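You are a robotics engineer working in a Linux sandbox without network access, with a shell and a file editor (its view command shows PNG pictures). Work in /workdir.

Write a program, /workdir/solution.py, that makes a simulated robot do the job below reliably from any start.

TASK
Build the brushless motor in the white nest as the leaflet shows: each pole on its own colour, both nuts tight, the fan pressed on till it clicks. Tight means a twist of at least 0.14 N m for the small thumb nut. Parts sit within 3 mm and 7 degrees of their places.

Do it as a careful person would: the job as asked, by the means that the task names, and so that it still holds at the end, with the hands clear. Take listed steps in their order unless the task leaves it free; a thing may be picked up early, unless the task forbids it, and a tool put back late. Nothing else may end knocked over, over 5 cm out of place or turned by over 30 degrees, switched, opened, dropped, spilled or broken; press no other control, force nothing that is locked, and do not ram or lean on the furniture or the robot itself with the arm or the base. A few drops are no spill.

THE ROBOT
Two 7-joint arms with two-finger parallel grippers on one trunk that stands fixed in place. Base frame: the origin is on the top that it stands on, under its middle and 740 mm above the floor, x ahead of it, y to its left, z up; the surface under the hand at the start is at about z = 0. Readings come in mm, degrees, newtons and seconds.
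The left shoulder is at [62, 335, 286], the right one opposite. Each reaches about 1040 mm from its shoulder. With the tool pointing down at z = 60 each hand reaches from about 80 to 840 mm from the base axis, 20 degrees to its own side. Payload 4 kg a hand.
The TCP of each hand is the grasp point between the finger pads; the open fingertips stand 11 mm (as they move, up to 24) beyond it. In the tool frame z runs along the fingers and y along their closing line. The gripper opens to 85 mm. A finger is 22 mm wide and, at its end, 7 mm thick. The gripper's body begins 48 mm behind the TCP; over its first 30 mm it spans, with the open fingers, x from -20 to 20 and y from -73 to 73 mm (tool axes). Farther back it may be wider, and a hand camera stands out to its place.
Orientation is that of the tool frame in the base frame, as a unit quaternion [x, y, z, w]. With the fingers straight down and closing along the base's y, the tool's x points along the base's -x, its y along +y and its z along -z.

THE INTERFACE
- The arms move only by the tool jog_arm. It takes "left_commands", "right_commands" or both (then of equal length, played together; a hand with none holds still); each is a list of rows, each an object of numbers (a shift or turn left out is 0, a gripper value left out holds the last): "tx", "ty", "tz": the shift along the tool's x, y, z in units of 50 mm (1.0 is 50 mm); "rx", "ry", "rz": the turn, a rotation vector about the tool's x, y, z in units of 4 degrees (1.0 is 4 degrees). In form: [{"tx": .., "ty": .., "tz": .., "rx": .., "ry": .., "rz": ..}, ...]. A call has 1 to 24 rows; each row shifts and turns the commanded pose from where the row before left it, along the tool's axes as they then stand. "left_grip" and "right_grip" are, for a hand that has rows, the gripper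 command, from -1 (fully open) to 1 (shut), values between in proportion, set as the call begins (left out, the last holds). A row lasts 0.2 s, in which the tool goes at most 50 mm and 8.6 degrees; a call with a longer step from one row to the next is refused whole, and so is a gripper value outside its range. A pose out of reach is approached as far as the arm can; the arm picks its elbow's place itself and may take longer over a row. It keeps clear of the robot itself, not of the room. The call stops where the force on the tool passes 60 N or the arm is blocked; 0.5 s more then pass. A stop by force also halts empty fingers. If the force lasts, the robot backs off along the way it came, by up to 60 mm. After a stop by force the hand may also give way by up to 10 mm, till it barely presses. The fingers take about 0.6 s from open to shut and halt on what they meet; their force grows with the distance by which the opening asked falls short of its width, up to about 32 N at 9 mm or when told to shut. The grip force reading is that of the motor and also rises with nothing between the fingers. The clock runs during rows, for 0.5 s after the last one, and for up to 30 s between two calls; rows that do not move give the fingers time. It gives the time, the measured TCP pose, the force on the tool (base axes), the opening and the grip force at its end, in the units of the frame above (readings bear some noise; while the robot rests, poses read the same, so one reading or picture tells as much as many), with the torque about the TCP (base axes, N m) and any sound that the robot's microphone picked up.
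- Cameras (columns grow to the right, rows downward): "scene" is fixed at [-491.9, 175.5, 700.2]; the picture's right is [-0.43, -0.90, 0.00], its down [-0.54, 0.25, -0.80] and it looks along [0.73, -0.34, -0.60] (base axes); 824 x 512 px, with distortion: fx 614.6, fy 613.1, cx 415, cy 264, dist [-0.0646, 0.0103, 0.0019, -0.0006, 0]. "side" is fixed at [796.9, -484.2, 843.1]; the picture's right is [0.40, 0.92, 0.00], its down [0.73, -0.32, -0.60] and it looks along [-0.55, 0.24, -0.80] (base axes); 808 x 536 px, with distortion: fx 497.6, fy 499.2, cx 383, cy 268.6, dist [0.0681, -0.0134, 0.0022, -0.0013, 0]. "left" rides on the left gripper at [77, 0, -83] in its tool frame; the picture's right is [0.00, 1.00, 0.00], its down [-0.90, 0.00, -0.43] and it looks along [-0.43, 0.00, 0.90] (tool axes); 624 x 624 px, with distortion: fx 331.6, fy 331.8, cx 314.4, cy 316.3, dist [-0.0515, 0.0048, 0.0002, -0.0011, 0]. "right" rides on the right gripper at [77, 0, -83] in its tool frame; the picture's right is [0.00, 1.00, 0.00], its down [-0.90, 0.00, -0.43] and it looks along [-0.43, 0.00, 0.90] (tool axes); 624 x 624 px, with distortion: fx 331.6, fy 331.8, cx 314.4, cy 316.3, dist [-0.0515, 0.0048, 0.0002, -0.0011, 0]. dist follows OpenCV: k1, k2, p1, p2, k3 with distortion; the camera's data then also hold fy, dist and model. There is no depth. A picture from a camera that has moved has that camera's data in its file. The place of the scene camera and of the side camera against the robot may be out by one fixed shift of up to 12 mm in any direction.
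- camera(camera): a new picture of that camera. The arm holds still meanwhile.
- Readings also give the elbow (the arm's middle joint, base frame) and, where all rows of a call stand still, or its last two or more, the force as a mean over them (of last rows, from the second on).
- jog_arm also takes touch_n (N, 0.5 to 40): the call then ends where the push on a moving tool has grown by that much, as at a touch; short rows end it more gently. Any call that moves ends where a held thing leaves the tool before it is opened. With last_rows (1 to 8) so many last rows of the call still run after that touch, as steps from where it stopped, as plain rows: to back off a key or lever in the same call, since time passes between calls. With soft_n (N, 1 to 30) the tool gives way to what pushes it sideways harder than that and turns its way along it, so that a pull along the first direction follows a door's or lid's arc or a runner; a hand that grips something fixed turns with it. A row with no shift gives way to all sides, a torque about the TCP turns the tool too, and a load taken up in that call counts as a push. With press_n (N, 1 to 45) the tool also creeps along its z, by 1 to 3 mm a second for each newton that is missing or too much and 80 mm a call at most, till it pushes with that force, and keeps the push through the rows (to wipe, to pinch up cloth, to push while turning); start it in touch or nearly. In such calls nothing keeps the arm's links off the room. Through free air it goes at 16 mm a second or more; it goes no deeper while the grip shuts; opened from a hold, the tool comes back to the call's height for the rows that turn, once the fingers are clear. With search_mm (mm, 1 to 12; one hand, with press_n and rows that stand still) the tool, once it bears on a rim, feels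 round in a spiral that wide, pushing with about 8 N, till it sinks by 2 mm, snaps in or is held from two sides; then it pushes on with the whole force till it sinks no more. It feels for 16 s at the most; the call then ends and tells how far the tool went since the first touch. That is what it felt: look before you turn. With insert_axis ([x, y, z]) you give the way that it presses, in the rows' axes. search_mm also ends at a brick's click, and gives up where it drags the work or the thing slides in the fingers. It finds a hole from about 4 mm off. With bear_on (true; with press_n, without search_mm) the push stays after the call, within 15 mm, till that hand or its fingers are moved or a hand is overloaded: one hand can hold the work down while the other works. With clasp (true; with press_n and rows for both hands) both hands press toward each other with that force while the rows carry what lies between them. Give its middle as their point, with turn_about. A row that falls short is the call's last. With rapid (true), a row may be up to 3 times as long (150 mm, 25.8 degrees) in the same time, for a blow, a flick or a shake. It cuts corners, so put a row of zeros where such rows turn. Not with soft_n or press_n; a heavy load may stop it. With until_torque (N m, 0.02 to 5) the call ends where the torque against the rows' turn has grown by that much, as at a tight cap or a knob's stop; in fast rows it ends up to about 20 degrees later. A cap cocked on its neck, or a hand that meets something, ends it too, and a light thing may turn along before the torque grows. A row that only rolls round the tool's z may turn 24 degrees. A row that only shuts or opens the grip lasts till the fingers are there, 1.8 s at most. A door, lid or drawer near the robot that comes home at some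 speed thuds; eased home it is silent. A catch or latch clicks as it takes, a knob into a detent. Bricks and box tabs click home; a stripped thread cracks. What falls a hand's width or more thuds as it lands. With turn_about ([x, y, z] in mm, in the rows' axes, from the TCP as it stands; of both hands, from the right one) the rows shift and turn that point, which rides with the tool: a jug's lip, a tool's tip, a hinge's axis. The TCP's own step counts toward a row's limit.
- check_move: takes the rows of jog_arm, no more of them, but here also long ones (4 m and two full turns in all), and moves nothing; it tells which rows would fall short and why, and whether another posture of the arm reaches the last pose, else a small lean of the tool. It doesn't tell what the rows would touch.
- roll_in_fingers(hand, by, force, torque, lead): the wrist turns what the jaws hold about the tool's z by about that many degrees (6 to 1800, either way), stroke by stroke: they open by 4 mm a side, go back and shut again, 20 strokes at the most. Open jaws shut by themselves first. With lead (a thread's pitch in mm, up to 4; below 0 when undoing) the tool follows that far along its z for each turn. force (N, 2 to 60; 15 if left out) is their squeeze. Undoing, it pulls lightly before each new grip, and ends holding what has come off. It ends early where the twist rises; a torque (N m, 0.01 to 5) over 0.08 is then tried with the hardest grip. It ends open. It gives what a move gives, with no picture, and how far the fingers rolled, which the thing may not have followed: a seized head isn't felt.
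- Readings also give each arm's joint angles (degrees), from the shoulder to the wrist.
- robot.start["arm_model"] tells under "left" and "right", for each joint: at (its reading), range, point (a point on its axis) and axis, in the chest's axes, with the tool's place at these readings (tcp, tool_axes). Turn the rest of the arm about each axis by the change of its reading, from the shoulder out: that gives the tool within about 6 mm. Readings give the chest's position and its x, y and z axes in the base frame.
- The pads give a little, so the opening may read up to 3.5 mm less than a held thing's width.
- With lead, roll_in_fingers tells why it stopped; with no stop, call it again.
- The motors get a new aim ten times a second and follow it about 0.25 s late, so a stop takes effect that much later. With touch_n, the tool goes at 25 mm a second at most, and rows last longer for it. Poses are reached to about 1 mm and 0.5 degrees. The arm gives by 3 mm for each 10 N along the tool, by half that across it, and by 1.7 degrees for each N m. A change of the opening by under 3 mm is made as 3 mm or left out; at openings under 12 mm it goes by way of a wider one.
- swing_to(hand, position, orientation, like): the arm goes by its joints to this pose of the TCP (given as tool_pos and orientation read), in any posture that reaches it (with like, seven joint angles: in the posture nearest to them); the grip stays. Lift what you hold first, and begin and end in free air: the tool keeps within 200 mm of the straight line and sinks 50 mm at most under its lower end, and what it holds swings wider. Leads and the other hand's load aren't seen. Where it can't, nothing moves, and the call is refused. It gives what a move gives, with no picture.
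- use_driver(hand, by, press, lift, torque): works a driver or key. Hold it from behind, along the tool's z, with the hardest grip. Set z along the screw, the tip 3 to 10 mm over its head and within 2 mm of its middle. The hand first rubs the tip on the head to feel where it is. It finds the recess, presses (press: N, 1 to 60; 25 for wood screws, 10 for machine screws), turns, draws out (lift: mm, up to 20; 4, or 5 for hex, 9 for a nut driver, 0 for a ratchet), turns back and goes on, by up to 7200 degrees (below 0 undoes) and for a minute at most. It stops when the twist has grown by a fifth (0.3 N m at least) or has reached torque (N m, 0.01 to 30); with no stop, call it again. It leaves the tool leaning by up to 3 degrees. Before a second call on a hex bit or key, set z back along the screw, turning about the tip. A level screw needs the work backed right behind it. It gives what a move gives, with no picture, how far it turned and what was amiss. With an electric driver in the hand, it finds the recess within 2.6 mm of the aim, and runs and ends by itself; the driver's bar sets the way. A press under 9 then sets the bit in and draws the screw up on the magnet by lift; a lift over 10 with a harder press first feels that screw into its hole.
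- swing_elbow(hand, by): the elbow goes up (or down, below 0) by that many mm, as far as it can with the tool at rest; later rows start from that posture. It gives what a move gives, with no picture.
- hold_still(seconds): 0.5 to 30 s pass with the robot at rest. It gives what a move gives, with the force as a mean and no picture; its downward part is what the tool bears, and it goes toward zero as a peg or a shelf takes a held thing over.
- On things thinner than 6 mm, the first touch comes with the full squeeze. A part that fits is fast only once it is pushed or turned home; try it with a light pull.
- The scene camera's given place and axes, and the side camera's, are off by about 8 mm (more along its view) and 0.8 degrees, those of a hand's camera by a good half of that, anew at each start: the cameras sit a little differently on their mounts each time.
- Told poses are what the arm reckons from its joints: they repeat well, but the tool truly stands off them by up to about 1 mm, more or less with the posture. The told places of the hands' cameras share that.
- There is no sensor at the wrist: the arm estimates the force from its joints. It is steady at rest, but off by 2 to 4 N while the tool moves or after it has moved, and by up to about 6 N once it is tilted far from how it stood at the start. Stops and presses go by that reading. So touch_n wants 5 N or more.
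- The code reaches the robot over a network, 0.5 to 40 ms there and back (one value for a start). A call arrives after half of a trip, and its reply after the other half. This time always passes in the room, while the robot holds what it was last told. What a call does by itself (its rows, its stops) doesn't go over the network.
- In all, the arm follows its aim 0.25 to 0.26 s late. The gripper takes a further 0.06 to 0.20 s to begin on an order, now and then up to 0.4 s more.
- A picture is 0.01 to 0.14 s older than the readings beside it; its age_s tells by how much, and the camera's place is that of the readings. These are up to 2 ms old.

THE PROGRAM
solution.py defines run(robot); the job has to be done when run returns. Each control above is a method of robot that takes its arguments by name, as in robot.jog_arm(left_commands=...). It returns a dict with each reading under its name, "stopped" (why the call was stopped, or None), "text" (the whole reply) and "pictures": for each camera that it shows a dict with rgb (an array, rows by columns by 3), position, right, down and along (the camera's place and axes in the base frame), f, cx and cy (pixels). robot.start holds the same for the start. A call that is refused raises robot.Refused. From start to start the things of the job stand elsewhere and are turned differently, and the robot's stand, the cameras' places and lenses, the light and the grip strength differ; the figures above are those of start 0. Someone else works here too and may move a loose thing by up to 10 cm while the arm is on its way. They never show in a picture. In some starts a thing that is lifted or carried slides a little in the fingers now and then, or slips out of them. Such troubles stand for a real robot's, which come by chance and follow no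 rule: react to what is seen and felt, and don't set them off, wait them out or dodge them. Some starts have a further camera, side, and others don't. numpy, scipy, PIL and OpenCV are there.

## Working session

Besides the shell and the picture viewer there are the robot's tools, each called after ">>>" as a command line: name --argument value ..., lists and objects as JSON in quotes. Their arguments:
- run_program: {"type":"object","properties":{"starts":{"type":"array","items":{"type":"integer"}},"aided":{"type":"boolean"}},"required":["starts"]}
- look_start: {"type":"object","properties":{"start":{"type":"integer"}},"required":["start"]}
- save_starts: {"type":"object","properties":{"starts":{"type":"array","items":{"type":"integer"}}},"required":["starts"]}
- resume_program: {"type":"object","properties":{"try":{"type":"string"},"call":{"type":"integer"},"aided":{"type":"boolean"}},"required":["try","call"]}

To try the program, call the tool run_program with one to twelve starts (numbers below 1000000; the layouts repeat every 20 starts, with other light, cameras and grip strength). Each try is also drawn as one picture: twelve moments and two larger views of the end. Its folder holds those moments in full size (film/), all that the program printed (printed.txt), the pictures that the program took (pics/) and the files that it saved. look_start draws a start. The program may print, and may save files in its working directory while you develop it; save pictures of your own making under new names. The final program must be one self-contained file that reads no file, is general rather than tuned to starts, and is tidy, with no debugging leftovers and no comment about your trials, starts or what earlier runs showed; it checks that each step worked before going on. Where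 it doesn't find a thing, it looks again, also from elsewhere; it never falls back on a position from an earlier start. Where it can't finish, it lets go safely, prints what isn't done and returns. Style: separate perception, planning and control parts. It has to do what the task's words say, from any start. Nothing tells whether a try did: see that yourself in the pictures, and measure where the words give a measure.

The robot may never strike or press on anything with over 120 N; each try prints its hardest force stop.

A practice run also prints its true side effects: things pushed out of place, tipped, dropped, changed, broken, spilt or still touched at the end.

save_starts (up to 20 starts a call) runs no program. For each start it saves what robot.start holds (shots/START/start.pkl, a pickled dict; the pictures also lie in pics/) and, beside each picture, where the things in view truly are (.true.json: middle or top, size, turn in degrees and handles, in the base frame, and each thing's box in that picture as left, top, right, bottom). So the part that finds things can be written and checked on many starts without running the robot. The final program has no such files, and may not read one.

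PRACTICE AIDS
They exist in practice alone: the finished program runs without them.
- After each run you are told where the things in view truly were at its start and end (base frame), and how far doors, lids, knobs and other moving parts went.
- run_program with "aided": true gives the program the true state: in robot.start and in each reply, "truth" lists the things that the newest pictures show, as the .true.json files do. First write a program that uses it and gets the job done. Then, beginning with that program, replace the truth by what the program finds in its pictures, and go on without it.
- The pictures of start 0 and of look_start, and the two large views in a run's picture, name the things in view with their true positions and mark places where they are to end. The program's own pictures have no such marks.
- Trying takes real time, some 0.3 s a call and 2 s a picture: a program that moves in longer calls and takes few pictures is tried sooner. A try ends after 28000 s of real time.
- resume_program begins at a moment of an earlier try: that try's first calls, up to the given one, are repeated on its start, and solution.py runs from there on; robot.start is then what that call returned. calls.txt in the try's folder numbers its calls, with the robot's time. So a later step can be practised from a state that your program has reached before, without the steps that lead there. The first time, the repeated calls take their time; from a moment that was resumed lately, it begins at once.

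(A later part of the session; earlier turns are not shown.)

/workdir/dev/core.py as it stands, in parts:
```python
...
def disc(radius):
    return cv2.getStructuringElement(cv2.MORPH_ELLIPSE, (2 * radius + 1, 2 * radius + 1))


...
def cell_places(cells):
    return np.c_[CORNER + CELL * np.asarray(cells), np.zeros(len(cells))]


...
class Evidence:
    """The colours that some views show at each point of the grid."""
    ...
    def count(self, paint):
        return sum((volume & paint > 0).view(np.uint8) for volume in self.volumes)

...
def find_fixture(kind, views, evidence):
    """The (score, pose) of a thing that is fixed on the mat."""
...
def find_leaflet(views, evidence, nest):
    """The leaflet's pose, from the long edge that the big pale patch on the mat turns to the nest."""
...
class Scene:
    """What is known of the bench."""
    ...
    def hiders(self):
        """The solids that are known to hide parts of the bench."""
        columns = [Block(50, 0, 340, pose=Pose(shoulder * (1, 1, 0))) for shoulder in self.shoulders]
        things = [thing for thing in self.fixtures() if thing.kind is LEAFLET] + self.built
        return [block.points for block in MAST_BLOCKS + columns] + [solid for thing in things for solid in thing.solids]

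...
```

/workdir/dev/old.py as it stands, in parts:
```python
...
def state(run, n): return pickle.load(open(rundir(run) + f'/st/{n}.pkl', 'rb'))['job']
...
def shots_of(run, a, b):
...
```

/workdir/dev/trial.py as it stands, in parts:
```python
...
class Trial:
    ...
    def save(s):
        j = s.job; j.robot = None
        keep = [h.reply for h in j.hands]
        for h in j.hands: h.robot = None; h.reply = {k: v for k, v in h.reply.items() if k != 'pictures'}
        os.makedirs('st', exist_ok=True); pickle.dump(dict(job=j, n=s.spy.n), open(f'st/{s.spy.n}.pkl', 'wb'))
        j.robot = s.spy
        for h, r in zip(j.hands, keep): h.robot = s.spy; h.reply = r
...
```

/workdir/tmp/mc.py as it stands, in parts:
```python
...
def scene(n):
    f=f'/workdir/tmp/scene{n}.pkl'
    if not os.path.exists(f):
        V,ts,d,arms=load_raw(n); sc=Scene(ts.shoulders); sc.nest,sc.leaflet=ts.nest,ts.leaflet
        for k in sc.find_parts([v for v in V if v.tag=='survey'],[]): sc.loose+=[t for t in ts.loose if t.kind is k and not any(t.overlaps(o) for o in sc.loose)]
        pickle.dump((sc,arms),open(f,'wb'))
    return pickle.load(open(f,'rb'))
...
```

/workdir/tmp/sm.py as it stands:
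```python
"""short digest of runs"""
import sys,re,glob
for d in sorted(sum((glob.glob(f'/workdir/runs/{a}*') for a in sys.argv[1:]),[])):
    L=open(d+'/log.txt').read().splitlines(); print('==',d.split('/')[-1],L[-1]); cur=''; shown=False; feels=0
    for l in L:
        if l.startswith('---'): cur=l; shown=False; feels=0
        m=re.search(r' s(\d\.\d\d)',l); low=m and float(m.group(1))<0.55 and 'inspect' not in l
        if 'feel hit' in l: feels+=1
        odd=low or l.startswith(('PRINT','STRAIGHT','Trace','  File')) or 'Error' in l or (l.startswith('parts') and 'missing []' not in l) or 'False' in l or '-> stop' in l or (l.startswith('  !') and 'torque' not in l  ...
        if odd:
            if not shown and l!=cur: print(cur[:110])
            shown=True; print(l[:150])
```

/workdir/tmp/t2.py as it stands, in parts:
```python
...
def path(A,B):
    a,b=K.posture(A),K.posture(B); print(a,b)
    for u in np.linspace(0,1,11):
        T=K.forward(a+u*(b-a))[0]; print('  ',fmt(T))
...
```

>>> run_program --starts '[201,204,209,213,214,217]' --aided true

```text
start 201: the program ran to its end; ended at 1317 s after 609 calls; force stops 0; side effects: none; picture: runs/042_start201/film.png
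truly, at the start (base frame, mm): front flange middle [105.0, 141.0, 36.0], turned 31.0 degrees; red stator pole middle [377.0, -349.0, 18.0], turned 121.0 degrees; yellow stator pole middle [306.0, 70.0, 18.0], turned -144.0 degrees; blue stator pole middle [420.0, -463.0, 18.0], turned 136.0 degrees; red stator pole middle [214.0, -55.0, 18.0], turned -36.0 degrees; yellow stator pole middle [414.0, -173.0, 18.0], turned -56.0 degrees; blue stator pole middle [422.0, -128.0, 18.0], turned 65.0 degrees; magnet rotor middle [395.0, 75.0, 56.0], turned -90.0 degrees; connection ring middle [326.0, 248.0, 6.0], turned -148.0 degrees; stator housing middle [178.0, 243.0, 24.0], turned 161.0 degrees; rear bearing middle [456.0, -55.0, 4.0], turned 125.0 degrees; rear flange middle [463.0, -313.0, 5.0], turned -113.0 degrees; small thumb nut middle [292.0, -447.0, 7.0], turned 172.0 degrees; small thumb nut middle [135.0, -109.0, 7.0], turned 32.0 degrees; cooling fan middle [220.0, 38.0, 8.0], turned 51.0 degrees; parts bin middle [705.0, -530.0, 30.0], turned -87.0 degrees
truly, at the end (base frame, mm): front flange middle [300.0, -50.0, 68.0], turned -90.0 degrees; red stator pole middle [291.0, -34.0, 58.0], turned 119.0 degrees; yellow stator pole middle [282.0, -50.0, 58.0], turned -180.0 degrees; blue stator pole middle [310.0, -34.0, 58.0], turned 58.0 degrees; red stator pole middle [310.0, -66.0, 58.0], turned -60.0 degrees; yellow stator pole middle [319.0, -50.0, 58.0], turned -1.0 degrees; blue stator pole middle [291.0, -66.0, 58.0], turned -120.0 degrees; magnet rotor middle [300.0, -50.0, 64.0], turned -73.0 degrees; connection ring middle [301.0, -50.0, 78.0], turned 179.0 degrees; stator housing middle [300.0, -50.0, 64.0], turned 82.0 degrees; rear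 bearing middle [300.0, -50.0, 90.0], turned 130.0 degrees; rear flange middle [300.0, -50.0, 93.0], turned -90.0 degrees; small thumb nut middle [300.0, -14.0, 104.0], turned 116.0 degrees; small thumb nut middle [300.0, -86.0, 104.0], turned 48.0 degrees; cooling fan middle [300.0, -50.0, 112.0], turned 34.0 degrees
464 Trouble: the thumb nut slipped out of the fingers
609 The motor is built.

start 204: the program ran to its end; ended at 1322 s after 665 calls; force stops 0; side effects: none; picture: runs/042_start204/film.png
truly, at the start (base frame, mm): front flange middle [427.0, 323.0, 36.0], turned -134.0 degrees; red stator pole middle [244.0, -134.0, 6.0], turned 78.0 degrees; yellow stator pole middle [415.0, -16.0, 18.0], turned 139.0 degrees; blue stator pole middle [426.0, -154.0, 18.0], turned 64.0 degrees; red stator pole middle [330.0, -128.0, 22.0], turned -27.0 degrees; yellow stator pole middle [485.0, -186.0, 18.0], turned -63.0 degrees; blue stator pole middle [138.0, 52.0, 18.0], turned -150.0 degrees; magnet rotor middle [395.0, 175.0, 56.0], turned -90.0 degrees; connection ring middle [252.0, 148.0, 6.0], turned -113.0 degrees; stator housing middle [383.0, 450.0, 24.0], turned 144.0 degrees; rear bearing middle [472.0, 28.0, 4.0], turned 20.0 degrees; rear flange middle [268.0, -312.0, 5.0], turned -45.0 degrees; small thumb nut middle [191.0, 105.0, 7.0], turned 1.0 degrees; small thumb nut middle [177.0, -61.0, 7.0], turned 111.0 degrees; cooling fan middle [128.0, 232.0, 8.0], turned 47.0 degrees; leaflet middle [637.0, 6.0, 133.0], turned -97.0 degrees
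truly, at the end (base frame, mm): front flange middle [300.0, 50.0, 68.0], turned 91.0 degrees; red stator pole middle [291.0, 66.0, 58.0], turned 119.0 degrees; yellow stator pole middle [281.0, 51.0, 58.0], turned 180.0 degrees; blue stator pole middle [309.0, 67.0, 58.0], turned 59.0 degrees; red stator pole middle [310.0, 34.0, 58.0], turned -60.0 degrees; yellow stator pole middle [319.0, 51.0, 58.0], turned -1.0 degrees; magnet rotor middle [300.0, 51.0, 64.0], turned -100.0 degrees; connection ring middle [300.0, 50.0, 78.0], turned -120.0 degrees; stator housing middle [300.0, 51.0, 64.0], turned 10.0 degrees; rear bearing middle [300.0, 50.0, 90.0], turned -16.0 degrees; rear flange middle [301.0, 51.0, 93.0], turned -89.0 degrees; small thumb nut middle [300.0, 86.0, 104.0], turned -33.0 degrees; small thumb nut middle [301.0, 14.0, 104.0], turned 126.0 degrees; cooling fan middle [300.0, 51.0, 112.0], turned -11.0 degrees
665 The motor is built.

start 209: the program ran to its end; ended at 1254 s after 575 calls; force stops 0; side effects: none; picture: runs/042_start209/film.png
truly, at the start (base frame, mm): front flange middle [315.0, 349.0, 36.0], turned 18.0 degrees; red stator pole middle [227.0, -133.0, 18.0], turned -91.0 degrees; yellow stator pole middle [368.0, -309.0, 22.0], turned -40.0 degrees; blue stator pole middle [436.0, -49.0, 18.0], turned -49.0 degrees; red stator pole middle [389.0, -110.0, 18.0], turned -38.0 degrees; yellow stator pole middle [179.0, -203.0, 18.0], turned 47.0 degrees; blue stator pole middle [383.0, -52.0, 18.0], turned -159.0 degrees; magnet rotor middle [395.0, 75.0, 56.0], turned -90.0 degrees; connection ring middle [312.0, 215.0, 6.0], turned -99.0 degrees; stator housing middle [163.0, -14.0, 24.0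], turned 106.0 degrees; rear bearing middle [246.0, 163.0, 4.0], turned -178.0 degrees; rear flange middle [558.0, -313.0, 5.0], turned -71.0 degrees; small thumb nut middle [199.0, -361.0, 7.0], turned 86.0 degrees; small thumb nut middle [164.0, -270.0, 7.0], turned -76.0 degrees; cooling fan middle [412.0, 300.0, 8.0], turned 68.0 degrees; leaflet middle [610.0, 77.0, 133.0], turned -96.0 degrees
truly, at the end (base frame, mm): front flange middle [300.0, -50.0, 68.0], turned -89.0 degrees; red stator pole middle [291.0, -34.0, 58.0], turned 121.0 degrees; yellow stator pole middle [282.0, -50.0, 58.0], turned -178.0 degrees; blue stator pole middle [309.0, -33.0, 58.0], turned 61.0 degrees; red stator pole middle [310.0, -66.0, 58.0], turned -60.0 degrees; yellow stator pole middle [319.0, -49.0, 58.0], turned 1.0 degrees; blue stator pole middle [291.0, -66.0, 58.0], turned -119.0 degrees; magnet rotor middle [301.0, -50.0, 64.0], turned -107.0 degrees; connection ring middle [300.0, -50.0, 78.0], turned -149.0 degrees; stator housing middle [300.0, -50.0, 64.0], turned 65.0 degrees; rear bearing middle [301.0, -49.0, 90.0], turned 136.0 degrees; rear flange middle [301.0, -49.0, 93.0], turned -89.0 degrees; small thumb nut middle [301.0, -86.0, 104.0], turned 27.0 degrees; small thumb nut middle [300.0, -14.0, 104.0], turned -80.0 degrees; cooling fan middle [301.0, -50.0, 112.0], turned 69.0 degrees
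575 The motor is built.

start 213: the program ran to its end; ended at 1393 s after 638 calls; force stops 0; side effects: none; picture: runs/042_start213/film.png
truly, at the start (base frame, mm): front flange middle [307.0, 49.0, 36.0], turned -148.0 degrees; red stator pole middle [25.0, -260.0, 18.0], turned 22.0 degrees; yellow stator pole middle [107.0, 56.0, 18.0], turned -25.0 degrees; blue stator pole middle [229.0, -114.0, 22.0], turned 110.0 degrees; red stator pole middle [297.0, -52.0, 6.0], turned -76.0 degrees; yellow stator pole middle [139.0, 9.0, 18.0], turned -33.0 degrees; blue stator pole middle [35.0, -155.0, 18.0], turned 142.0 degrees; magnet rotor middle [295.0, 175.0, 56.0], turned -90.0 degrees; connection ring middle [242.0, 261.0, 6.0], turned 104.0 degrees; stator housing middle [335.0, 292.0, 24.0], turned 29.0 degrees; rear bearing middle [39.0, 81.0, 4.0], turned 41.0 degrees; rear flange middle [354.0, -295.0, 5.0], turned 138.0 degrees; small thumb nut middle [129.0, -171.0, 7.0], turned -36.0 degrees; small thumb nut middle [110.0, -102.0, 7.0], turned 73.0 degrees; cooling fan middle [-25.0, 273.0, 8.0], turned 130.0 degrees; leaflet middle [522.0, -1.0, 133.0], turned -97.0 degrees
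truly, at the end (base frame, mm): front flange middle [200.0, 50.0, 68.0], turned -90.0 degrees; red stator pole middle [191.0, 67.0, 58.0], turned 120.0 degrees; yellow stator pole middle [219.0, 51.0, 58.0], turned -1.0 degrees; blue stator pole middle [210.0, 67.0, 58.0], turned 60.0 degrees; red stator pole middle [210.0, 34.0, 58.0], turned -62.0 degrees; yellow stator pole middle [182.0, 50.0, 58.0], turned -180.0 degrees; blue stator pole middle [191.0, 34.0, 58.0], turned -119.0 degrees; magnet rotor middle [201.0, 50.0, 64.0], turned -107.0 degrees; connection ring middle [201.0, 51.0, 78.0], turned 119.0 degrees; stator housing middle [201.0, 50.0, 64.0], turned 82.0 degrees; rear bearing middle [201.0, 50.0, 90.0], turned 19.0 degrees; rear flange middle [201.0, 50.0, 93.0], turned -91.0 degrees; small thumb nut middle [200.0, 86.0, 104.0], turned -53.0 degrees; small thumb nut middle [201.0, 14.0, 104.0], turned 55.0 degrees; cooling fan middle [201.0, 50.0, 112.0], turned 22.0 degrees
638 The motor is built.

start 214: the program ran to its end; ended at 2058 s after 923 calls; force stops 0; side effects: none; picture: runs/042_start214/film.png
truly, at the start (base frame, mm): front flange middle [375.0, 300.0, 36.0], turned -21.0 degrees; red stator pole middle [314.0, -338.0, 18.0], turned 81.0 degrees; yellow stator pole middle [420.0, 32.0, 18.0], turned -75.0 degrees; blue stator pole middle [277.0, -284.0, 18.0], turned 29.0 degrees; red stator pole middle [439.0, -225.0, 18.0], turned -102.0 degrees; yellow stator pole middle [247.0, -109.0, 6.0], turned 5.0 degrees; blue stator pole middle [404.0, -129.0, 18.0], turned -154.0 degrees; magnet rotor middle [395.0, 175.0, 56.0], turned -90.0 degrees; connection ring middle [190.0, 93.0, 6.0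], turned -4.0 degrees; stator housing middle [365.0, 456.0, 24.0], turned -3.0 degrees; rear bearing middle [314.0, 181.0, 4.0], turned 28.0 degrees; rear flange middle [188.0, -247.0, 5.0], turned 1.0 degrees; small thumb nut middle [189.0, 8.0, 7.0], turned 4.0 degrees; small thumb nut middle [216.0, -81.0, 7.0], turned 51.0 degrees; cooling fan middle [208.0, 236.0, 8.0], turned 4.0 degrees; leaflet middle [638.0, 73.0, 133.0], turned -77.0 degrees
truly, at the end (base frame, mm): front flange middle [300.0, 50.0, 68.0], turned -90.0 degrees; red stator pole middle [291.0, 66.0, 58.0], turned 120.0 degrees; yellow stator pole middle [282.0, 50.0, 58.0], turned 179.0 degrees; blue stator pole middle [309.0, 66.0, 58.0], turned 60.0 degrees; red stator pole middle [309.0, 34.0, 58.0], turned -60.0 degrees; yellow stator pole middle [319.0, 50.0, 58.0], turned 0.0 degrees; blue stator pole middle [291.0, 34.0, 58.0], turned -121.0 degrees; magnet rotor middle [300.0, 50.0, 64.0], turned -110.0 degrees; connection ring middle [300.0, 50.0, 78.0], turned -31.0 degrees; stator housing middle [300.0, 50.0, 64.0], turned 0.0 degrees; rear bearing middle [300.0, 50.0, 90.0], turned 30.0 degrees; rear flange middle [301.0, 50.0, 93.0], turned 89.0 degrees; small thumb nut middle [300.0, 86.0, 104.0], turned 8.0 degrees; small thumb nut middle [300.0, 14.0, 104.0], turned 46.0 degrees; cooling fan middle [300.0, 50.0, 112.0], turned -30.0 degrees
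40 Trouble: the nest or the leaflet was not found
190 Trouble: the blue pole slipped out of the fingers
297 Trouble: the red pole slipped out of the fingers
382 Trouble: the fingers did not close on the red pole
443 Trouble: the red pole slipped out of the fingers
923 The motor is built.

start 217: the program ran to its end; ended at 1576 s after 660 calls; force stops 0; side effects: none; picture: runs/042_start217/film.png
truly, at the start (base frame, mm): front flange middle [392.0, 106.0, 36.0], turned -49.0 degrees; red stator pole middle [94.0, -77.0, 18.0], turned -101.0 degrees; yellow stator pole middle [422.0, -169.0, 18.0], turned -98.0 degrees; blue stator pole middle [381.0, 28.0, 18.0], turned 174.0 degrees; red stator pole middle [160.0, 146.0, 18.0], turned -115.0 degrees; yellow stator pole middle [285.0, 16.0, 6.0], turned 37.0 degrees; blue stator pole middle [196.0, -300.0, 18.0], turned 77.0 degrees; magnet rotor middle [345.0, 225.0, 56.0], turned -90.0 degrees; connection ring middle [273.0, 500.0, 6.0], turned -117.0 degrees; stator housing middle [272.0, 289.0, 24.0], turned 0.0 degrees; rear bearing middle [216.0, -237.0, 4.0], turned 124.0 degrees; rear flange middle [385.0, -85.0, 5.0], turned -90.0 degrees; small thumb nut middle [406.0, -252.0, 7.0], turned 128.0 degrees; small thumb nut middle [105.0, -172.0, 7.0], turned 48.0 degrees; cooling fan middle [386.0, 329.0, 8.0], turned -161.0 degrees; leaflet middle [575.0, 147.0, 133.0], turned -96.0 degrees
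truly, at the end (base frame, mm): front flange middle [250.0, 100.0, 68.0], turned -90.0 degrees; red stator pole middle [241.0, 116.0, 58.0], turned 120.0 degrees; yellow stator pole middle [232.0, 100.0, 58.0], turned -179.0 degrees; blue stator pole middle [259.0, 116.0, 58.0], turned 60.0 degrees; red stator pole middle [260.0, 84.0, 58.0], turned -61.0 degrees; yellow stator pole middle [268.0, 100.0, 58.0], turned 1.0 degrees; blue stator pole middle [242.0, 84.0, 58.0], turned -119.0 degrees; magnet rotor middle [250.0, 100.0, 64.0], turned -108.0 degrees; connection ring middle [250.0, 100.0, 78.0], turned -120.0 degrees; stator housing middle [250.0, 100.0, 64.0], turned -36.0 degrees; rear bearing middle [250.0, 100.0, 90.0], turned 116.0 degrees; rear flange middle [250.0, 100.0, 93.0], turned -90.0 degrees; small thumb nut middle [250.0, 136.0, 104.0], turned -160.0 degrees; small thumb nut middle [251.0, 64.0, 104.0], turned 79.0 degrees; cooling fan middle [250.0, 100.0, 112.0], turned 104.0 degrees
251 Trouble: the yellow pole is not where it was
660 The motor is built.
```

```bash
cd /workdir && python3 tmp/sm.py 042
```

```text
== 042_start201 END 609 t1317 real 2163
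--- 70 t155 front flange r [105. 140.  36.] pitch 0 lev1 w56/72 c13
    80 measure_load front flange: [ 0.1 -0.  -0.1] -0.3deg s0.49 l411
    84 measure_load front flange: [ 0.1 -0.  -0.4] -0.1deg s0.51 l408
--- 302 t503 bearing r [456. -56.   3.] pitch 0 lev1 w22/38 c3
  ! 350 jog_a r  at [300.8 -48.9 117.4] F [ 0.5 -0.2  0.2] w 10.4 t 548.3 stopped in row 1 (right hand): the held thing left the tool; the commanded p
--- 430 t827 thumb nut l [ 290. -447.    6.] -> stop [ 170. -240.    0.] tilt 0 pitch 20 lev1 w20/36 c25
    444 measure_load thumb nut: [0.  0.  0.2] -0.0deg s0.49 l86
--- 451 t869 thumb nut l [ 170. -240.    6.] pitch 0 lev1 w20/36 c10
  ! 464 swing l  at [ 241.2 -172.6  104.9] F [ 8.1 -0.8  3.6] w 5.0 t 892.9 stopped (left hand): the held thing left the tool; the commanded pose is n
PRINT 464 Trouble: the thumb nut slipped out of the fingers
--- 565 t1257 fan l [219.  38.   8.] pitch 0 lev1 w44/60 c3
PRINT 609 The motor is built.
== 042_start204 END 665 t1322 real 2231
--- 69 t160 front flange l [427. 323.  37.] pitch 0 lev1 w56/72 c14
    82 measure_load front flange: [ 0.4 -0.  -0.1] -0.1deg s0.52 l432
    86 measure_load front flange: [ 0.1 -0.1 -0.2] 0.0deg s0.54 l430
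--- 116 t259 yellow pole l [415. -16.  18.] pitch 0 lev1 w12/28 c3
    140 feel hit [-0.1 -1.2  0.1] F[0. 1. 2.]
--- 217 t383 red pole l [ 244. -134.    6.] -> stop [ 130. -160.    0.] tilt 0 pitch -20 lev1 w24/40 c21
    228 measure_load red pole: [ 0.5 -0.   0. ] -0.3deg s0.20 l126
    232 measure_load red pole: [-0.   0.   3.3] -0.4deg s0.17 l134
--- 269 t459 rotor l [394. 175.  56.] pitch 0 lev1 w6/22 c3
    290 check rotor False [ 0.5 -1.6  0. ] -0.0deg s0.40 l75 truth-est [-0.5 -1.1  0. ] dyaw 0 tilt 0
--- 327 t567 housing l [383. 450.  24.] pitch 0 lev1 w56/72 c6
    344 measure_load housing: [-0.   0.   3.3] -0.1deg s0.18 l399
    350 measure_load housing: [-0.   0.   1.8] -0.2deg s0.06 l400
    354 feel hit [ 0.2 -0.6 15.3] F[-1.  1.  2.]
    356 measure_load housing: [-0.1  0.   1.3] -0.1deg s0.03 l399
    360 feel hit [ 0.   0.6 15.5] F[0. 1. 2.]
    362 measure_load housing: [-0.1  0.   2.7] -0.0deg s0.04 l398
    366 feel hit [ 0.9 -0.1 15.2] F[-0.  1.  1.]
    368 measure_load housing: [-0.   0.  -1.9] -0.3deg s0.03 l399
    372 feel hit [-0.4  0.  15.7] F[-0.  0.  1.]
    374 measure_load housing: [-0.   0.   2.5] -0.1deg s0.04 l399
    378 feel hit [ 2.8 -0.2 14.9] F[-0. -0.  1.]
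    380 measure_load housing: [ 0. -0.  2.] -0.1deg s0.05 l398
    384 feel hit [-0.9  0.3 15.9] F[0. 2. 1.]
    386 measure_load housing: [-0.1  0.   2.7] -0.0deg s0.03 l399
    390 feel hit [ 0.8  1.  15.4] F[1. 0. 1.]
    392 measure_load housing: [-0.1  0.   1.3] -0.2deg s0.03 l399
    396 feel hit [-0.8 -0.6 15.8] F[-0.  1.  1.]
    398 measure_load housing: [-0.1 -0.   1.7] -0.3deg s0.05 l400
    402 feel hit [ 2.4  0.2 15.1] F[ 0. -0.  1.]
    404 measure_load housing: [-0.   0.   2.2] -0.0deg s0.06 l398
    408 feel hit [-2.3  0.  16.2] F[-1.  1.  1.]
    410 measure_load housing: [ -0.2  -0.1 -13.2] -0.5deg s0.40 l400
    414 feel hit [ 0.4  1.4 18.1] F[ 2.  1. -1.]
    420 feel hit [ 0.7 -1.  15.2] F[0. 0. 1.]
--- 601 t1236 fan r [128. 232.   8.] -> stop [ 50. 140.   0.] tilt 0 pitch -10 lev1 w44/60 c14
--- 621 t1272 fan r [ 50. 140.   8.] pitch 0 lev1 w44/60 c3
PRINT 665 The motor is built.
== 042_start209 END 575 t1254 real 2015
--- 71 t164 front flange r [315. 350.  36.] -> stop [110. 140.   0.] tilt 0 pitch 10 lev1 w9.5/26 c28
--- 92 t221 front flange r [110. 140.  36.] pitch 0 lev1 w56/72 c12
    102 measure_load front flange: [-0.1 -0.1 -0.1] -0.4deg s0.54 l452
--- 459 t921 thumb nut l [ 164. -270.    6.] -> stop [ 130. -120.    0.] tilt 0 pitch -10 lev1 w20/36 c21
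--- 531 t1202 fan l [412. 301.   7.] pitch 0 lev1 w44/60 c4
PRINT 575 The motor is built.
== 042_start213 END 638 t1393 real 2188
--- 138 t292 red pole l [297. -52.   6.] -> stop [ 350. -120.    0.] tilt 0 pitch -20 lev1 w24/40 c31
    152 measure_load red pole: [ 0.2 -0.2  0. ] 0.6deg s0.37 l130
    158 measure_load red pole: [-0.   0.   4.8] -0.4deg s0.20 l141
--- 246 t476 red pole l [  24. -260.   18.] -> stop [ -50. -180.    0.] tilt 0 pitch -20 lev1 w12/28 c39
--- 295 t557 rotor l [295. 175.  56.] pitch 0 lev1 w6/22 c4
    316 check rotor True [0.8 1.3 0. ] 0.1deg s0.52 l81 truth-est [0.3 0.4 0. ] dyaw 0 tilt 0
--- 324 t612 connection ring r [242. 260.   6.] pitch 0 lev1 w48/64 c11
    347 feel hit [-0.3  1.   4.1] F[ 2. -0.  1.]
    353 feel hit [-0.3 -0.8  3.9] F[ 0. -1.  0.]
    359 feel hit [-1.  -0.7  3.9] F[ 2. -1.  0.]
    365 feel hit [0.7 0.3 0.4] F[ 1. -2.  1.]
--- 570 t1268 fan r [-25. 272.   8.] -> stop [ 70. 180.   0.] tilt 0 pitch -20 lev1 w44/60 c24
--- 595 t1337 fan r [ 70. 180.   8.] pitch 0 lev1 w44/60 c5
    609 measure_load fan: [ 0.  -0.   0.1] -0.1deg s0.43 l136
PRINT 638 The motor is built.
== 042_start214 END 923 t2058 real 2831

PRINT 40 Trouble: the nest or the leaflet was not found
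--- 177 t372 blue pole r [ 404. -129.   18.] pitch 0 lev1 w12/28 c9
  ! 190 swing r  at [ 402.6 -118.5   68.2] F [ 0.3 -0.3  1.4] w 0.0 t 389.3 stopped (right hand): the held thing left the tool; the commanded pose is 
PRINT 190 Trouble: the blue pole slipped out of the fingers
--- 285 t577 red pole l [ 313. -339.   18.] pitch 0 lev1 w12/28 c14
  ! 297 swing l  at [ 362.  -171.7  145.8] F [-0.9 -0.2  1.2] w 0.0 t 595.5 stopped (left hand): the held thing left the tool; the commanded pose is n
PRINT 297 Trouble: the red pole slipped out of the fingers
--- 343 t697 red pole l [ 421. -188.   18.] -> stop [470. -82.   6.] tilt 90 pitch -20 lev1 w24/40 c63
--- 370 t774 red pole l [ 470. -100.    6.] -> stop [ 470. -100.    0.] tilt 0 pitch -20 lev1 w24/40 c22
PRINT 382 Trouble: the fingers did not close on the red pole
--- 429 t908 red pole r [ 402. -142.    6.] -> stop [450.   0.   0.] tilt 0 pitch -20 lev1 w24/40 c40
  ! 443 swing r  at [ 661.  -236.6  215.5] F [-4.4  0.2  2.1] w 10.0 t 958.9 stopped (right hand): the held thing left the tool; the commanded pose is
PRINT 443 Trouble: the red pole slipped out of the fingers
--- 490 t1055 yellow pole l [ 247. -109.    6.] -> stop [ 130. -140.    0.] tilt 0 pitch -30 lev1 w24/40 c30
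--- 540 t1152 red pole r [ 669. -176.    6.] -> stop [488. -61.   6.] tilt 90 pitch -10 lev1 w24/40 c34
    554 measure_load red pole: [ 1.1  0.  -0. ] 1.4deg s0.25 l183
    558 measure_load red pole: [ 0.  -0.   0.4] 0.8deg s0.20 l183
--- 565 t1196 red pole r [470. -60.   6.] -> stop [470. -60.   0.] tilt 0 pitch -20 lev1 w24/40 c21
--- 569 t1214 red pole r [471. -57.   6.] -> stop [470. -60.   0.] tilt 0 pitch -20 lev1 w24/40 c19
    579 measure_load red pole: [1.6 0.3 0. ] -2.2deg s0.20 l128
    585 measure_load red pole: [-0.  -0.   0.6] 0.4deg s0.20 l129
--- 692 t1406 bearing l [313. 181.   4.] pitch 0 lev1 w22/38 c7
    733 feel hit [301.1  49.4 142.4] F[0. 1. 4.]
--- 875 t1993 fan r [208. 236.   8.] pitch 0 lev1 w44/60 c5
PRINT 923 The motor is built.
== 042_start217 END 660 t1576 real 2432
--- 70 t164 front flange r [391. 106.  37.] pitch 0 lev1 w56/72 c11
    80 measure_load front flange: [-0.5  0.2 -0.1] -0.4deg s0.54 l444
--- 213 t416 yellow pole l [285.  16.   6.] -> stop [123. -16.   6.] tilt 90 pitch -30 lev1 w36/43 c80
--- 217 t452 yellow pole l [281.  21.   6.] -> stop [133. -18.   6.] tilt 90 pitch -30 lev6 w24/31 c88
--- 220 t478 yellow pole l [285.  16.   6.] -> stop [123. -17.   6.] tilt 90 pitch -30 lev6 w36/43 c78
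--- 223 t507 yellow pole l [281.  20.   6.] -> stop [123. -17.   6.] tilt 90 pitch -30 lev6 w36/43 c83
    237 measure_load yellow pole: [-0.  0. -0.] 0.0deg s0.49 l52
--- 244 t548 yellow pole r [130.  -0.   6.] -> stop [130.   0.   0.] tilt 0 pitch -20 lev1 w24/40 c38
    251 look yellow pole: [23.6 33.1  0. ] 174deg s0.39 l184 truth-est [ 0.7 -4.5  0.1] dyaw 0 tilt 90
PRINT 251 Trouble: the yellow pole is not where it was
--- 296 t672 yellow pole r [139.  -3.   6.] -> stop [ 90. 120.   0.] tilt 0 pitch -20 lev1 w24/40 c36
--- 400 t880 housing r [272. 289.  24.] pitch 0 lev1 w56/72 c6
    430 feel hit [0.2 0.7 0.2] F[-2.  0.  0.]
--- 434 t933 bearing l [ 216. -237.    4.] pitch 0 lev1 w22/38 c6
  ! 493 jog_a l  at [251.  100.3 117.5] F [ 1.   1.7 -0.2] w 10.4 t 1002.6 stopped in row 1 (left hand): the held thing left the tool; the commanded p
--- 618 t1520 fan l [385. 329.   8.] pitch 0 lev1 w44/60 c4
PRINT 660 The motor is built.
```

```bash
cd /workdir && sed -n '/--- 327/,/354 feel/p' runs/042_start204/log.txt | cut -c1-170; sed -n '/^33[0-9] \|^34[0-9] \|^35[0-5] /p' runs/042_start204/moves.txt | cut -c1-150; sed -n '/410 measure/,/---/p' runs/042_start204/log.txt | cut -c1-170; cat dev/dbg.py | head -70
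```

```text
--- 327 t567 housing l [383. 450.  24.] pitch 0 lev1 w56/72 c6
    333 look housing: [-0.4 -0.4 -0.4] 0deg s0.99 l394 truth-est [0.4 0.5 0.3] dyaw 0 tilt 0
    339 width 56.0
    340 measure_load housing: [-0.  -0.2  0.1] -0.6deg s0.98 l404
    344 measure_load housing: [-0.   0.   3.3] -0.1deg s0.18 l399
    344 nest_in nest: [ 0.8 -0.  -0. ] 0.2deg s0.83 l80
    348 feel hit [ 0.7  0.2 15.3] F[-1.  1.  2.]
    350 measure_load housing: [-0.   0.   1.8] -0.2deg s0.06 l400
    354 feel hit [ 0.2 -0.6 15.3] F[-1.  1.  2.]
330 swing r  at [  10.8 -605.7  339.7] F [ 0.1 -2.7 -0.4] w 53.6 t 578.5  
331 jog_a l {'left_grip': -0.69} at [ 11.8 605.5 339.6] F [ 0.9 -0.2  0. ] w 72.4 t 579.8  
332 swing l  at [383.2 449.5  98.5] F [ 1.1  0.8 -0.2] w 72.4 t 584.1  
334 jog_a l  at [382.9 449.8  98.4] F [ 1.   1.  -0.2] w 72.4 t 584.8  
335 jog_a l {'touch_n': 8} at [382.  449.2  52. ] F [-0.1  1.7  0.4] w 72.4 t 587.2  
336 jog_a l  at [382.3 449.5  52.3] F [0.1 1.7 0.5] w 72.4 t 587.9  
337 jog_a l  at [382.8 449.4  50.8] F [0.2 1.6 0.4] w 72.4 t 588.6  
338 jog_a l  at [382.8 449.7  49.2] F [0.  1.8 0.3] w 72.4 t 589.3  
339 jog_a l {'left_grip': 0.01} at [382.9 449.8  49.2] F [0.  2.  0.6] w 56.0 t 590.4  
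341 jog_a l  at [382.6 449.5  64.3] F [-0.5  1.5  1.9] w 55.5 t 591.3  
342 swing l  at [298.8  49.5 208.2] F [ 0.4  0.4 -0.5] w 55.5 t 595.6  
343 jog_a l  at [299.1  49.3 178.4] F [-0.9  1.2  0.1] w 55.5 t 596.3  
345 jog_a l  at [300.1  50.2 139.5] F [ 0.4 -0.2  0.4] w 55.5 t 597.2  
346 jog_a l  at [300.1  50.2 137.7] F [0.1 0.  0.7] w 55.5 t 598.0  
347 jog_a l  at [299.2  50.8 136.5] F [0.1 0.2 1.1] w 55.5 t 598.7  
348 jog_a l {'touch_n': 6.0} at [299.5  51.  104.6] F [-0.7  0.6  1.6] w 55.5 t 602.7 stopped in row 18 (left hand): the force on the tool changed by 
349 jog_a l  at [299.4  50.6 106.4] F [ 0.1  1.9 -0.7] w 55.5 t 603.4  
351 jog_a l  at [300.6  49.9 108.6] F [-1.2  0.9 -0.5] w 55.5 t 604.2  
352 jog_a l  at [300.4  49.9 108.1] F [-1.5  1.5  3.1] w 55.5 t 604.9  
353 jog_a l  at [300.3  50.2 105.2] F [-0.7  0.4  0.9] w 55.5 t 605.6  
354 jog_a l {'touch_n': 6.0} at [300.3  50.5 104.6] F [-1.   0.6  1.8] w 55.5 t 606.8 stopped in row 4 (left hand): the force on the tool changed by a
355 jog_a l  at [300.3  50.4 106.7] F [-0.7  0.4  0.2] w 55.5 t 607.5  
    410 measure_load housing: [ -0.2  -0.1 -13.2] -0.5deg s0.40 l400
    414 feel hit [ 0.4  1.4 18.1] F[ 2.  1. -1.]
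    416 measure_load housing: [-0.3  0.  -2.4] -0.0deg s0.64 l406
    420 feel hit [ 0.7 -1.  15.2] F[0. 0. 1.]
    424 check housing True [-0.7 -0.6 -0.5] -1.0deg s0.91 l370 truth-est [ 1.1 -0.7  0. ] dyaw 0 tilt 0
--- 424 t657 bearing l [472.  28.   3.] pitch 0 lev1 w22/38 c3
from core import *
import pickle, glob, os
np.set_printoptions(precision=2, suppress=True, linewidth=200)
def log(*a):
    with open('log.txt', 'a') as f: print(*a, file=f)
def fmt(P): return f"{P.p} yaw {wrap(P.yaw):.1f} tilt {min(P.tilt,180-P.tilt):.2f}"
def draw(v, items, centre=None, size=160, sc=3, g=0.75, label=''):
    """items: [(model, pose)]"""
    c = items[0][1] @ [0, 0, 10] if centre is None else np.array(centre, float)
    u = np.round(v.project(c) - size // 2).astype(int)
    im = cv2.warpAffine(v.rgb, np.array([[sc, 0, -sc * u[0]], [0, sc, -sc * u[1]]], float), (int(size * sc),) * 2, flags=cv2.INTER_CUBIC)
    im = (255 * (im / 255.) ** g).astype(np.uint8)
    for model, pose in items:
        for o in model:
            P, n = o.samples(v, pose, 2.0); px = v.project(pose @ P); ok = mask_at(v.clear, px)
            for p in (px[ok] - u) * sc: cv2.circle(im, tuple(np.round(p * 16).astype(int)), 12, (255, 0, 255), -1, cv2.LINE_AA, 4)
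    im = np.ascontiguousarray(im[::-1, ::-1])
    cv2.putText(im, label, (3, 14), 0, 0.5, (255, 255, 0), 1)
    return im
def tile(ims, cols):
    h = max(i.shape[0] for i in ims); w = max(i.shape[1] for i in ims)
    ims = [cv2.copyMakeBorder(i, 0, h - i.shape[0], 0, w - i.shape[1], 0) for i in ims]
    while len(ims) % cols: ims.append(np.zeros_like(ims[0]))
    return np.vstack([np.hstack(ims[i:i + cols]) for i in range(0, len(ims), cols)])
def save(ims, cols, name='/workdir/tmp/a.png'): cv2.imwrite(name, tile(list(ims), min(cols, len(ims)))[..., ::-1])
def rundir(run): return sorted(glob.glob(f'/workdir/runs/{run}*'))[0]
class Counter:
    """wraps the robot: counts calls"""
    def __init__(s, robot, n=0): s.r, s.n, s.start, s.Refused, s.truth = robot, n, robot.start, robot.Refused, robot.start.get('truth')
    def __getattr__(s, name):
        f = getattr(s.r, name)
        def call(**k):
            s.n += 1
            r = f(**k)
            if r.get('truth'): s.truth = r['truth']
            return r
        return call
    def tr(s, name): return [(t['centre'], t['yaw'], t['tilt']) for t in s.truth if name in t['name']]
def residuals(model, items, reach=2.5):
    """items: [(view, pose, hiders)] -> per outline: n, share found, median offset mm, share within .9px"""
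    out = []
    for k, o in enumerate(model):
        offs, n, near = [], 0, 0
        for v, pose, *hid in items:
            P, N, E, c = match_outlines([o], pose, v, reach, hid[0] if hid else (), 1.5); n += c
            if len(P):
                W = pose @ P; e = np.sum((E - v.project(W)) * N, 1); near += np.sum(abs(e) < .9)
                offs += list(e * ((v.camera.inv @ W)[:, 2] / v.lens[0, 0]))
        if n: out.append(f'{k}: n{n} f{len(offs)/n:.2f} ok{near/n:.2f} {np.median(offs) if offs else 0:+.2f}')
    return ' | '.join(out)
```

```bash
cd /workdir && cat > tmp/y3.py <<'EOF'
import sys; sys.path.insert(0,'/workdir/tmp')
from why import *
from old import *
job=state('042_start214',40); V=shots_of('042_start214',0,40)
for v in V: v.mount.true=v.mount.told
sc=Scene(job.scene.shoulders); hid=sc.hiders()
r=[find_fixture(NEST,[v],Evidence([v],hid)) for v in V]
print([(round(s,2),None if p is None else p.p[:2].round().tolist()) for s,p in r])
nest=max(r,key=lambda i:i[0])[1]; ev=Evidence(V,hid)
covered = (ev.count(GREEN)[0] == 0) & (ev.count(GREY)[0] > 0) | (ev.seen[0] == 0)
c1 = cv2.morphologyEx(covered.astype(np.uint8), cv2.MORPH_CLOSE, disc(4)); c2 = cv2.morphologyEx(c1, cv2.MORPH_OPEN, disc(34))
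im=np.dstack([covered*120,c2*200,c2*0]).astype(np.uint8)
for contour in cv2.findContours(c2, cv2.RETR_LIST, cv2.CHAIN_APPROX_SIMPLE)[0]:
    P=cv2.approxPolyDP(contour, 8, True); cv2.polylines(im,[P],True,(255,255,255)); print(cell_places(P[:,0,::-1])[:,:2].tolist())
print(find_leaflet(V,ev,nest))
save([np.ascontiguousarray(im[::-1,::-1])],1)
EOF
timeout 500 python3 tmp/y3.py
```

```text
[(np.float64(0.03), [78.0, -340.0]), (np.float64(0.15), [628.0, -95.0]), (np.float64(0.15), [595.0, -76.0]), (np.float64(0.49), [301.0, 49.0]), (np.float64(0.16), [362.0, -116.0]), (np.float64(0.79), [300.0, 47.0]), (np.float64(0.07), [167.0, -211.0]), (0.0, None), (np.float64(0.23), [390.0, 32.0]), (np.float64(0.02), [687.0, 202.0]), (np.float64(0.12), [351.0, 161.0]), (np.float64(0.06), [412.0, 199.0]), (np.float64(0.75), [303.0, 56.0]), (np.float64(0.15), [356.0, 449.0])]
[[688.0, 758.0], [712.0, 496.0], [740.0, 454.0], [788.0, 438.0], [788.0, 758.0]]
[[684.0, -760.0], [788.0, -760.0], [788.0, -436.0], [734.0, -456.0], [710.0, -494.0]]
[[644.0, 4.0], [680.0, 8.0]]
[[560.0, 262.0], [522.0, 200.0], [558.0, 40.0], [620.0, -2.0], [578.0, -50.0], [588.0, -108.0], [636.0, -140.0], [732.0, -128.0], [788.0, -154.0], [788.0, 256.0], [708.0, 234.0], [650.0, 280.0]]
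[[-330.0, 540.0], [-276.0, 566.0], [-130.0, 758.0], [-330.0, 758.0]]
[[-128.0, -760.0], [-272.0, -572.0], [-330.0, -542.0], [-330.0, -760.0]]
None
```

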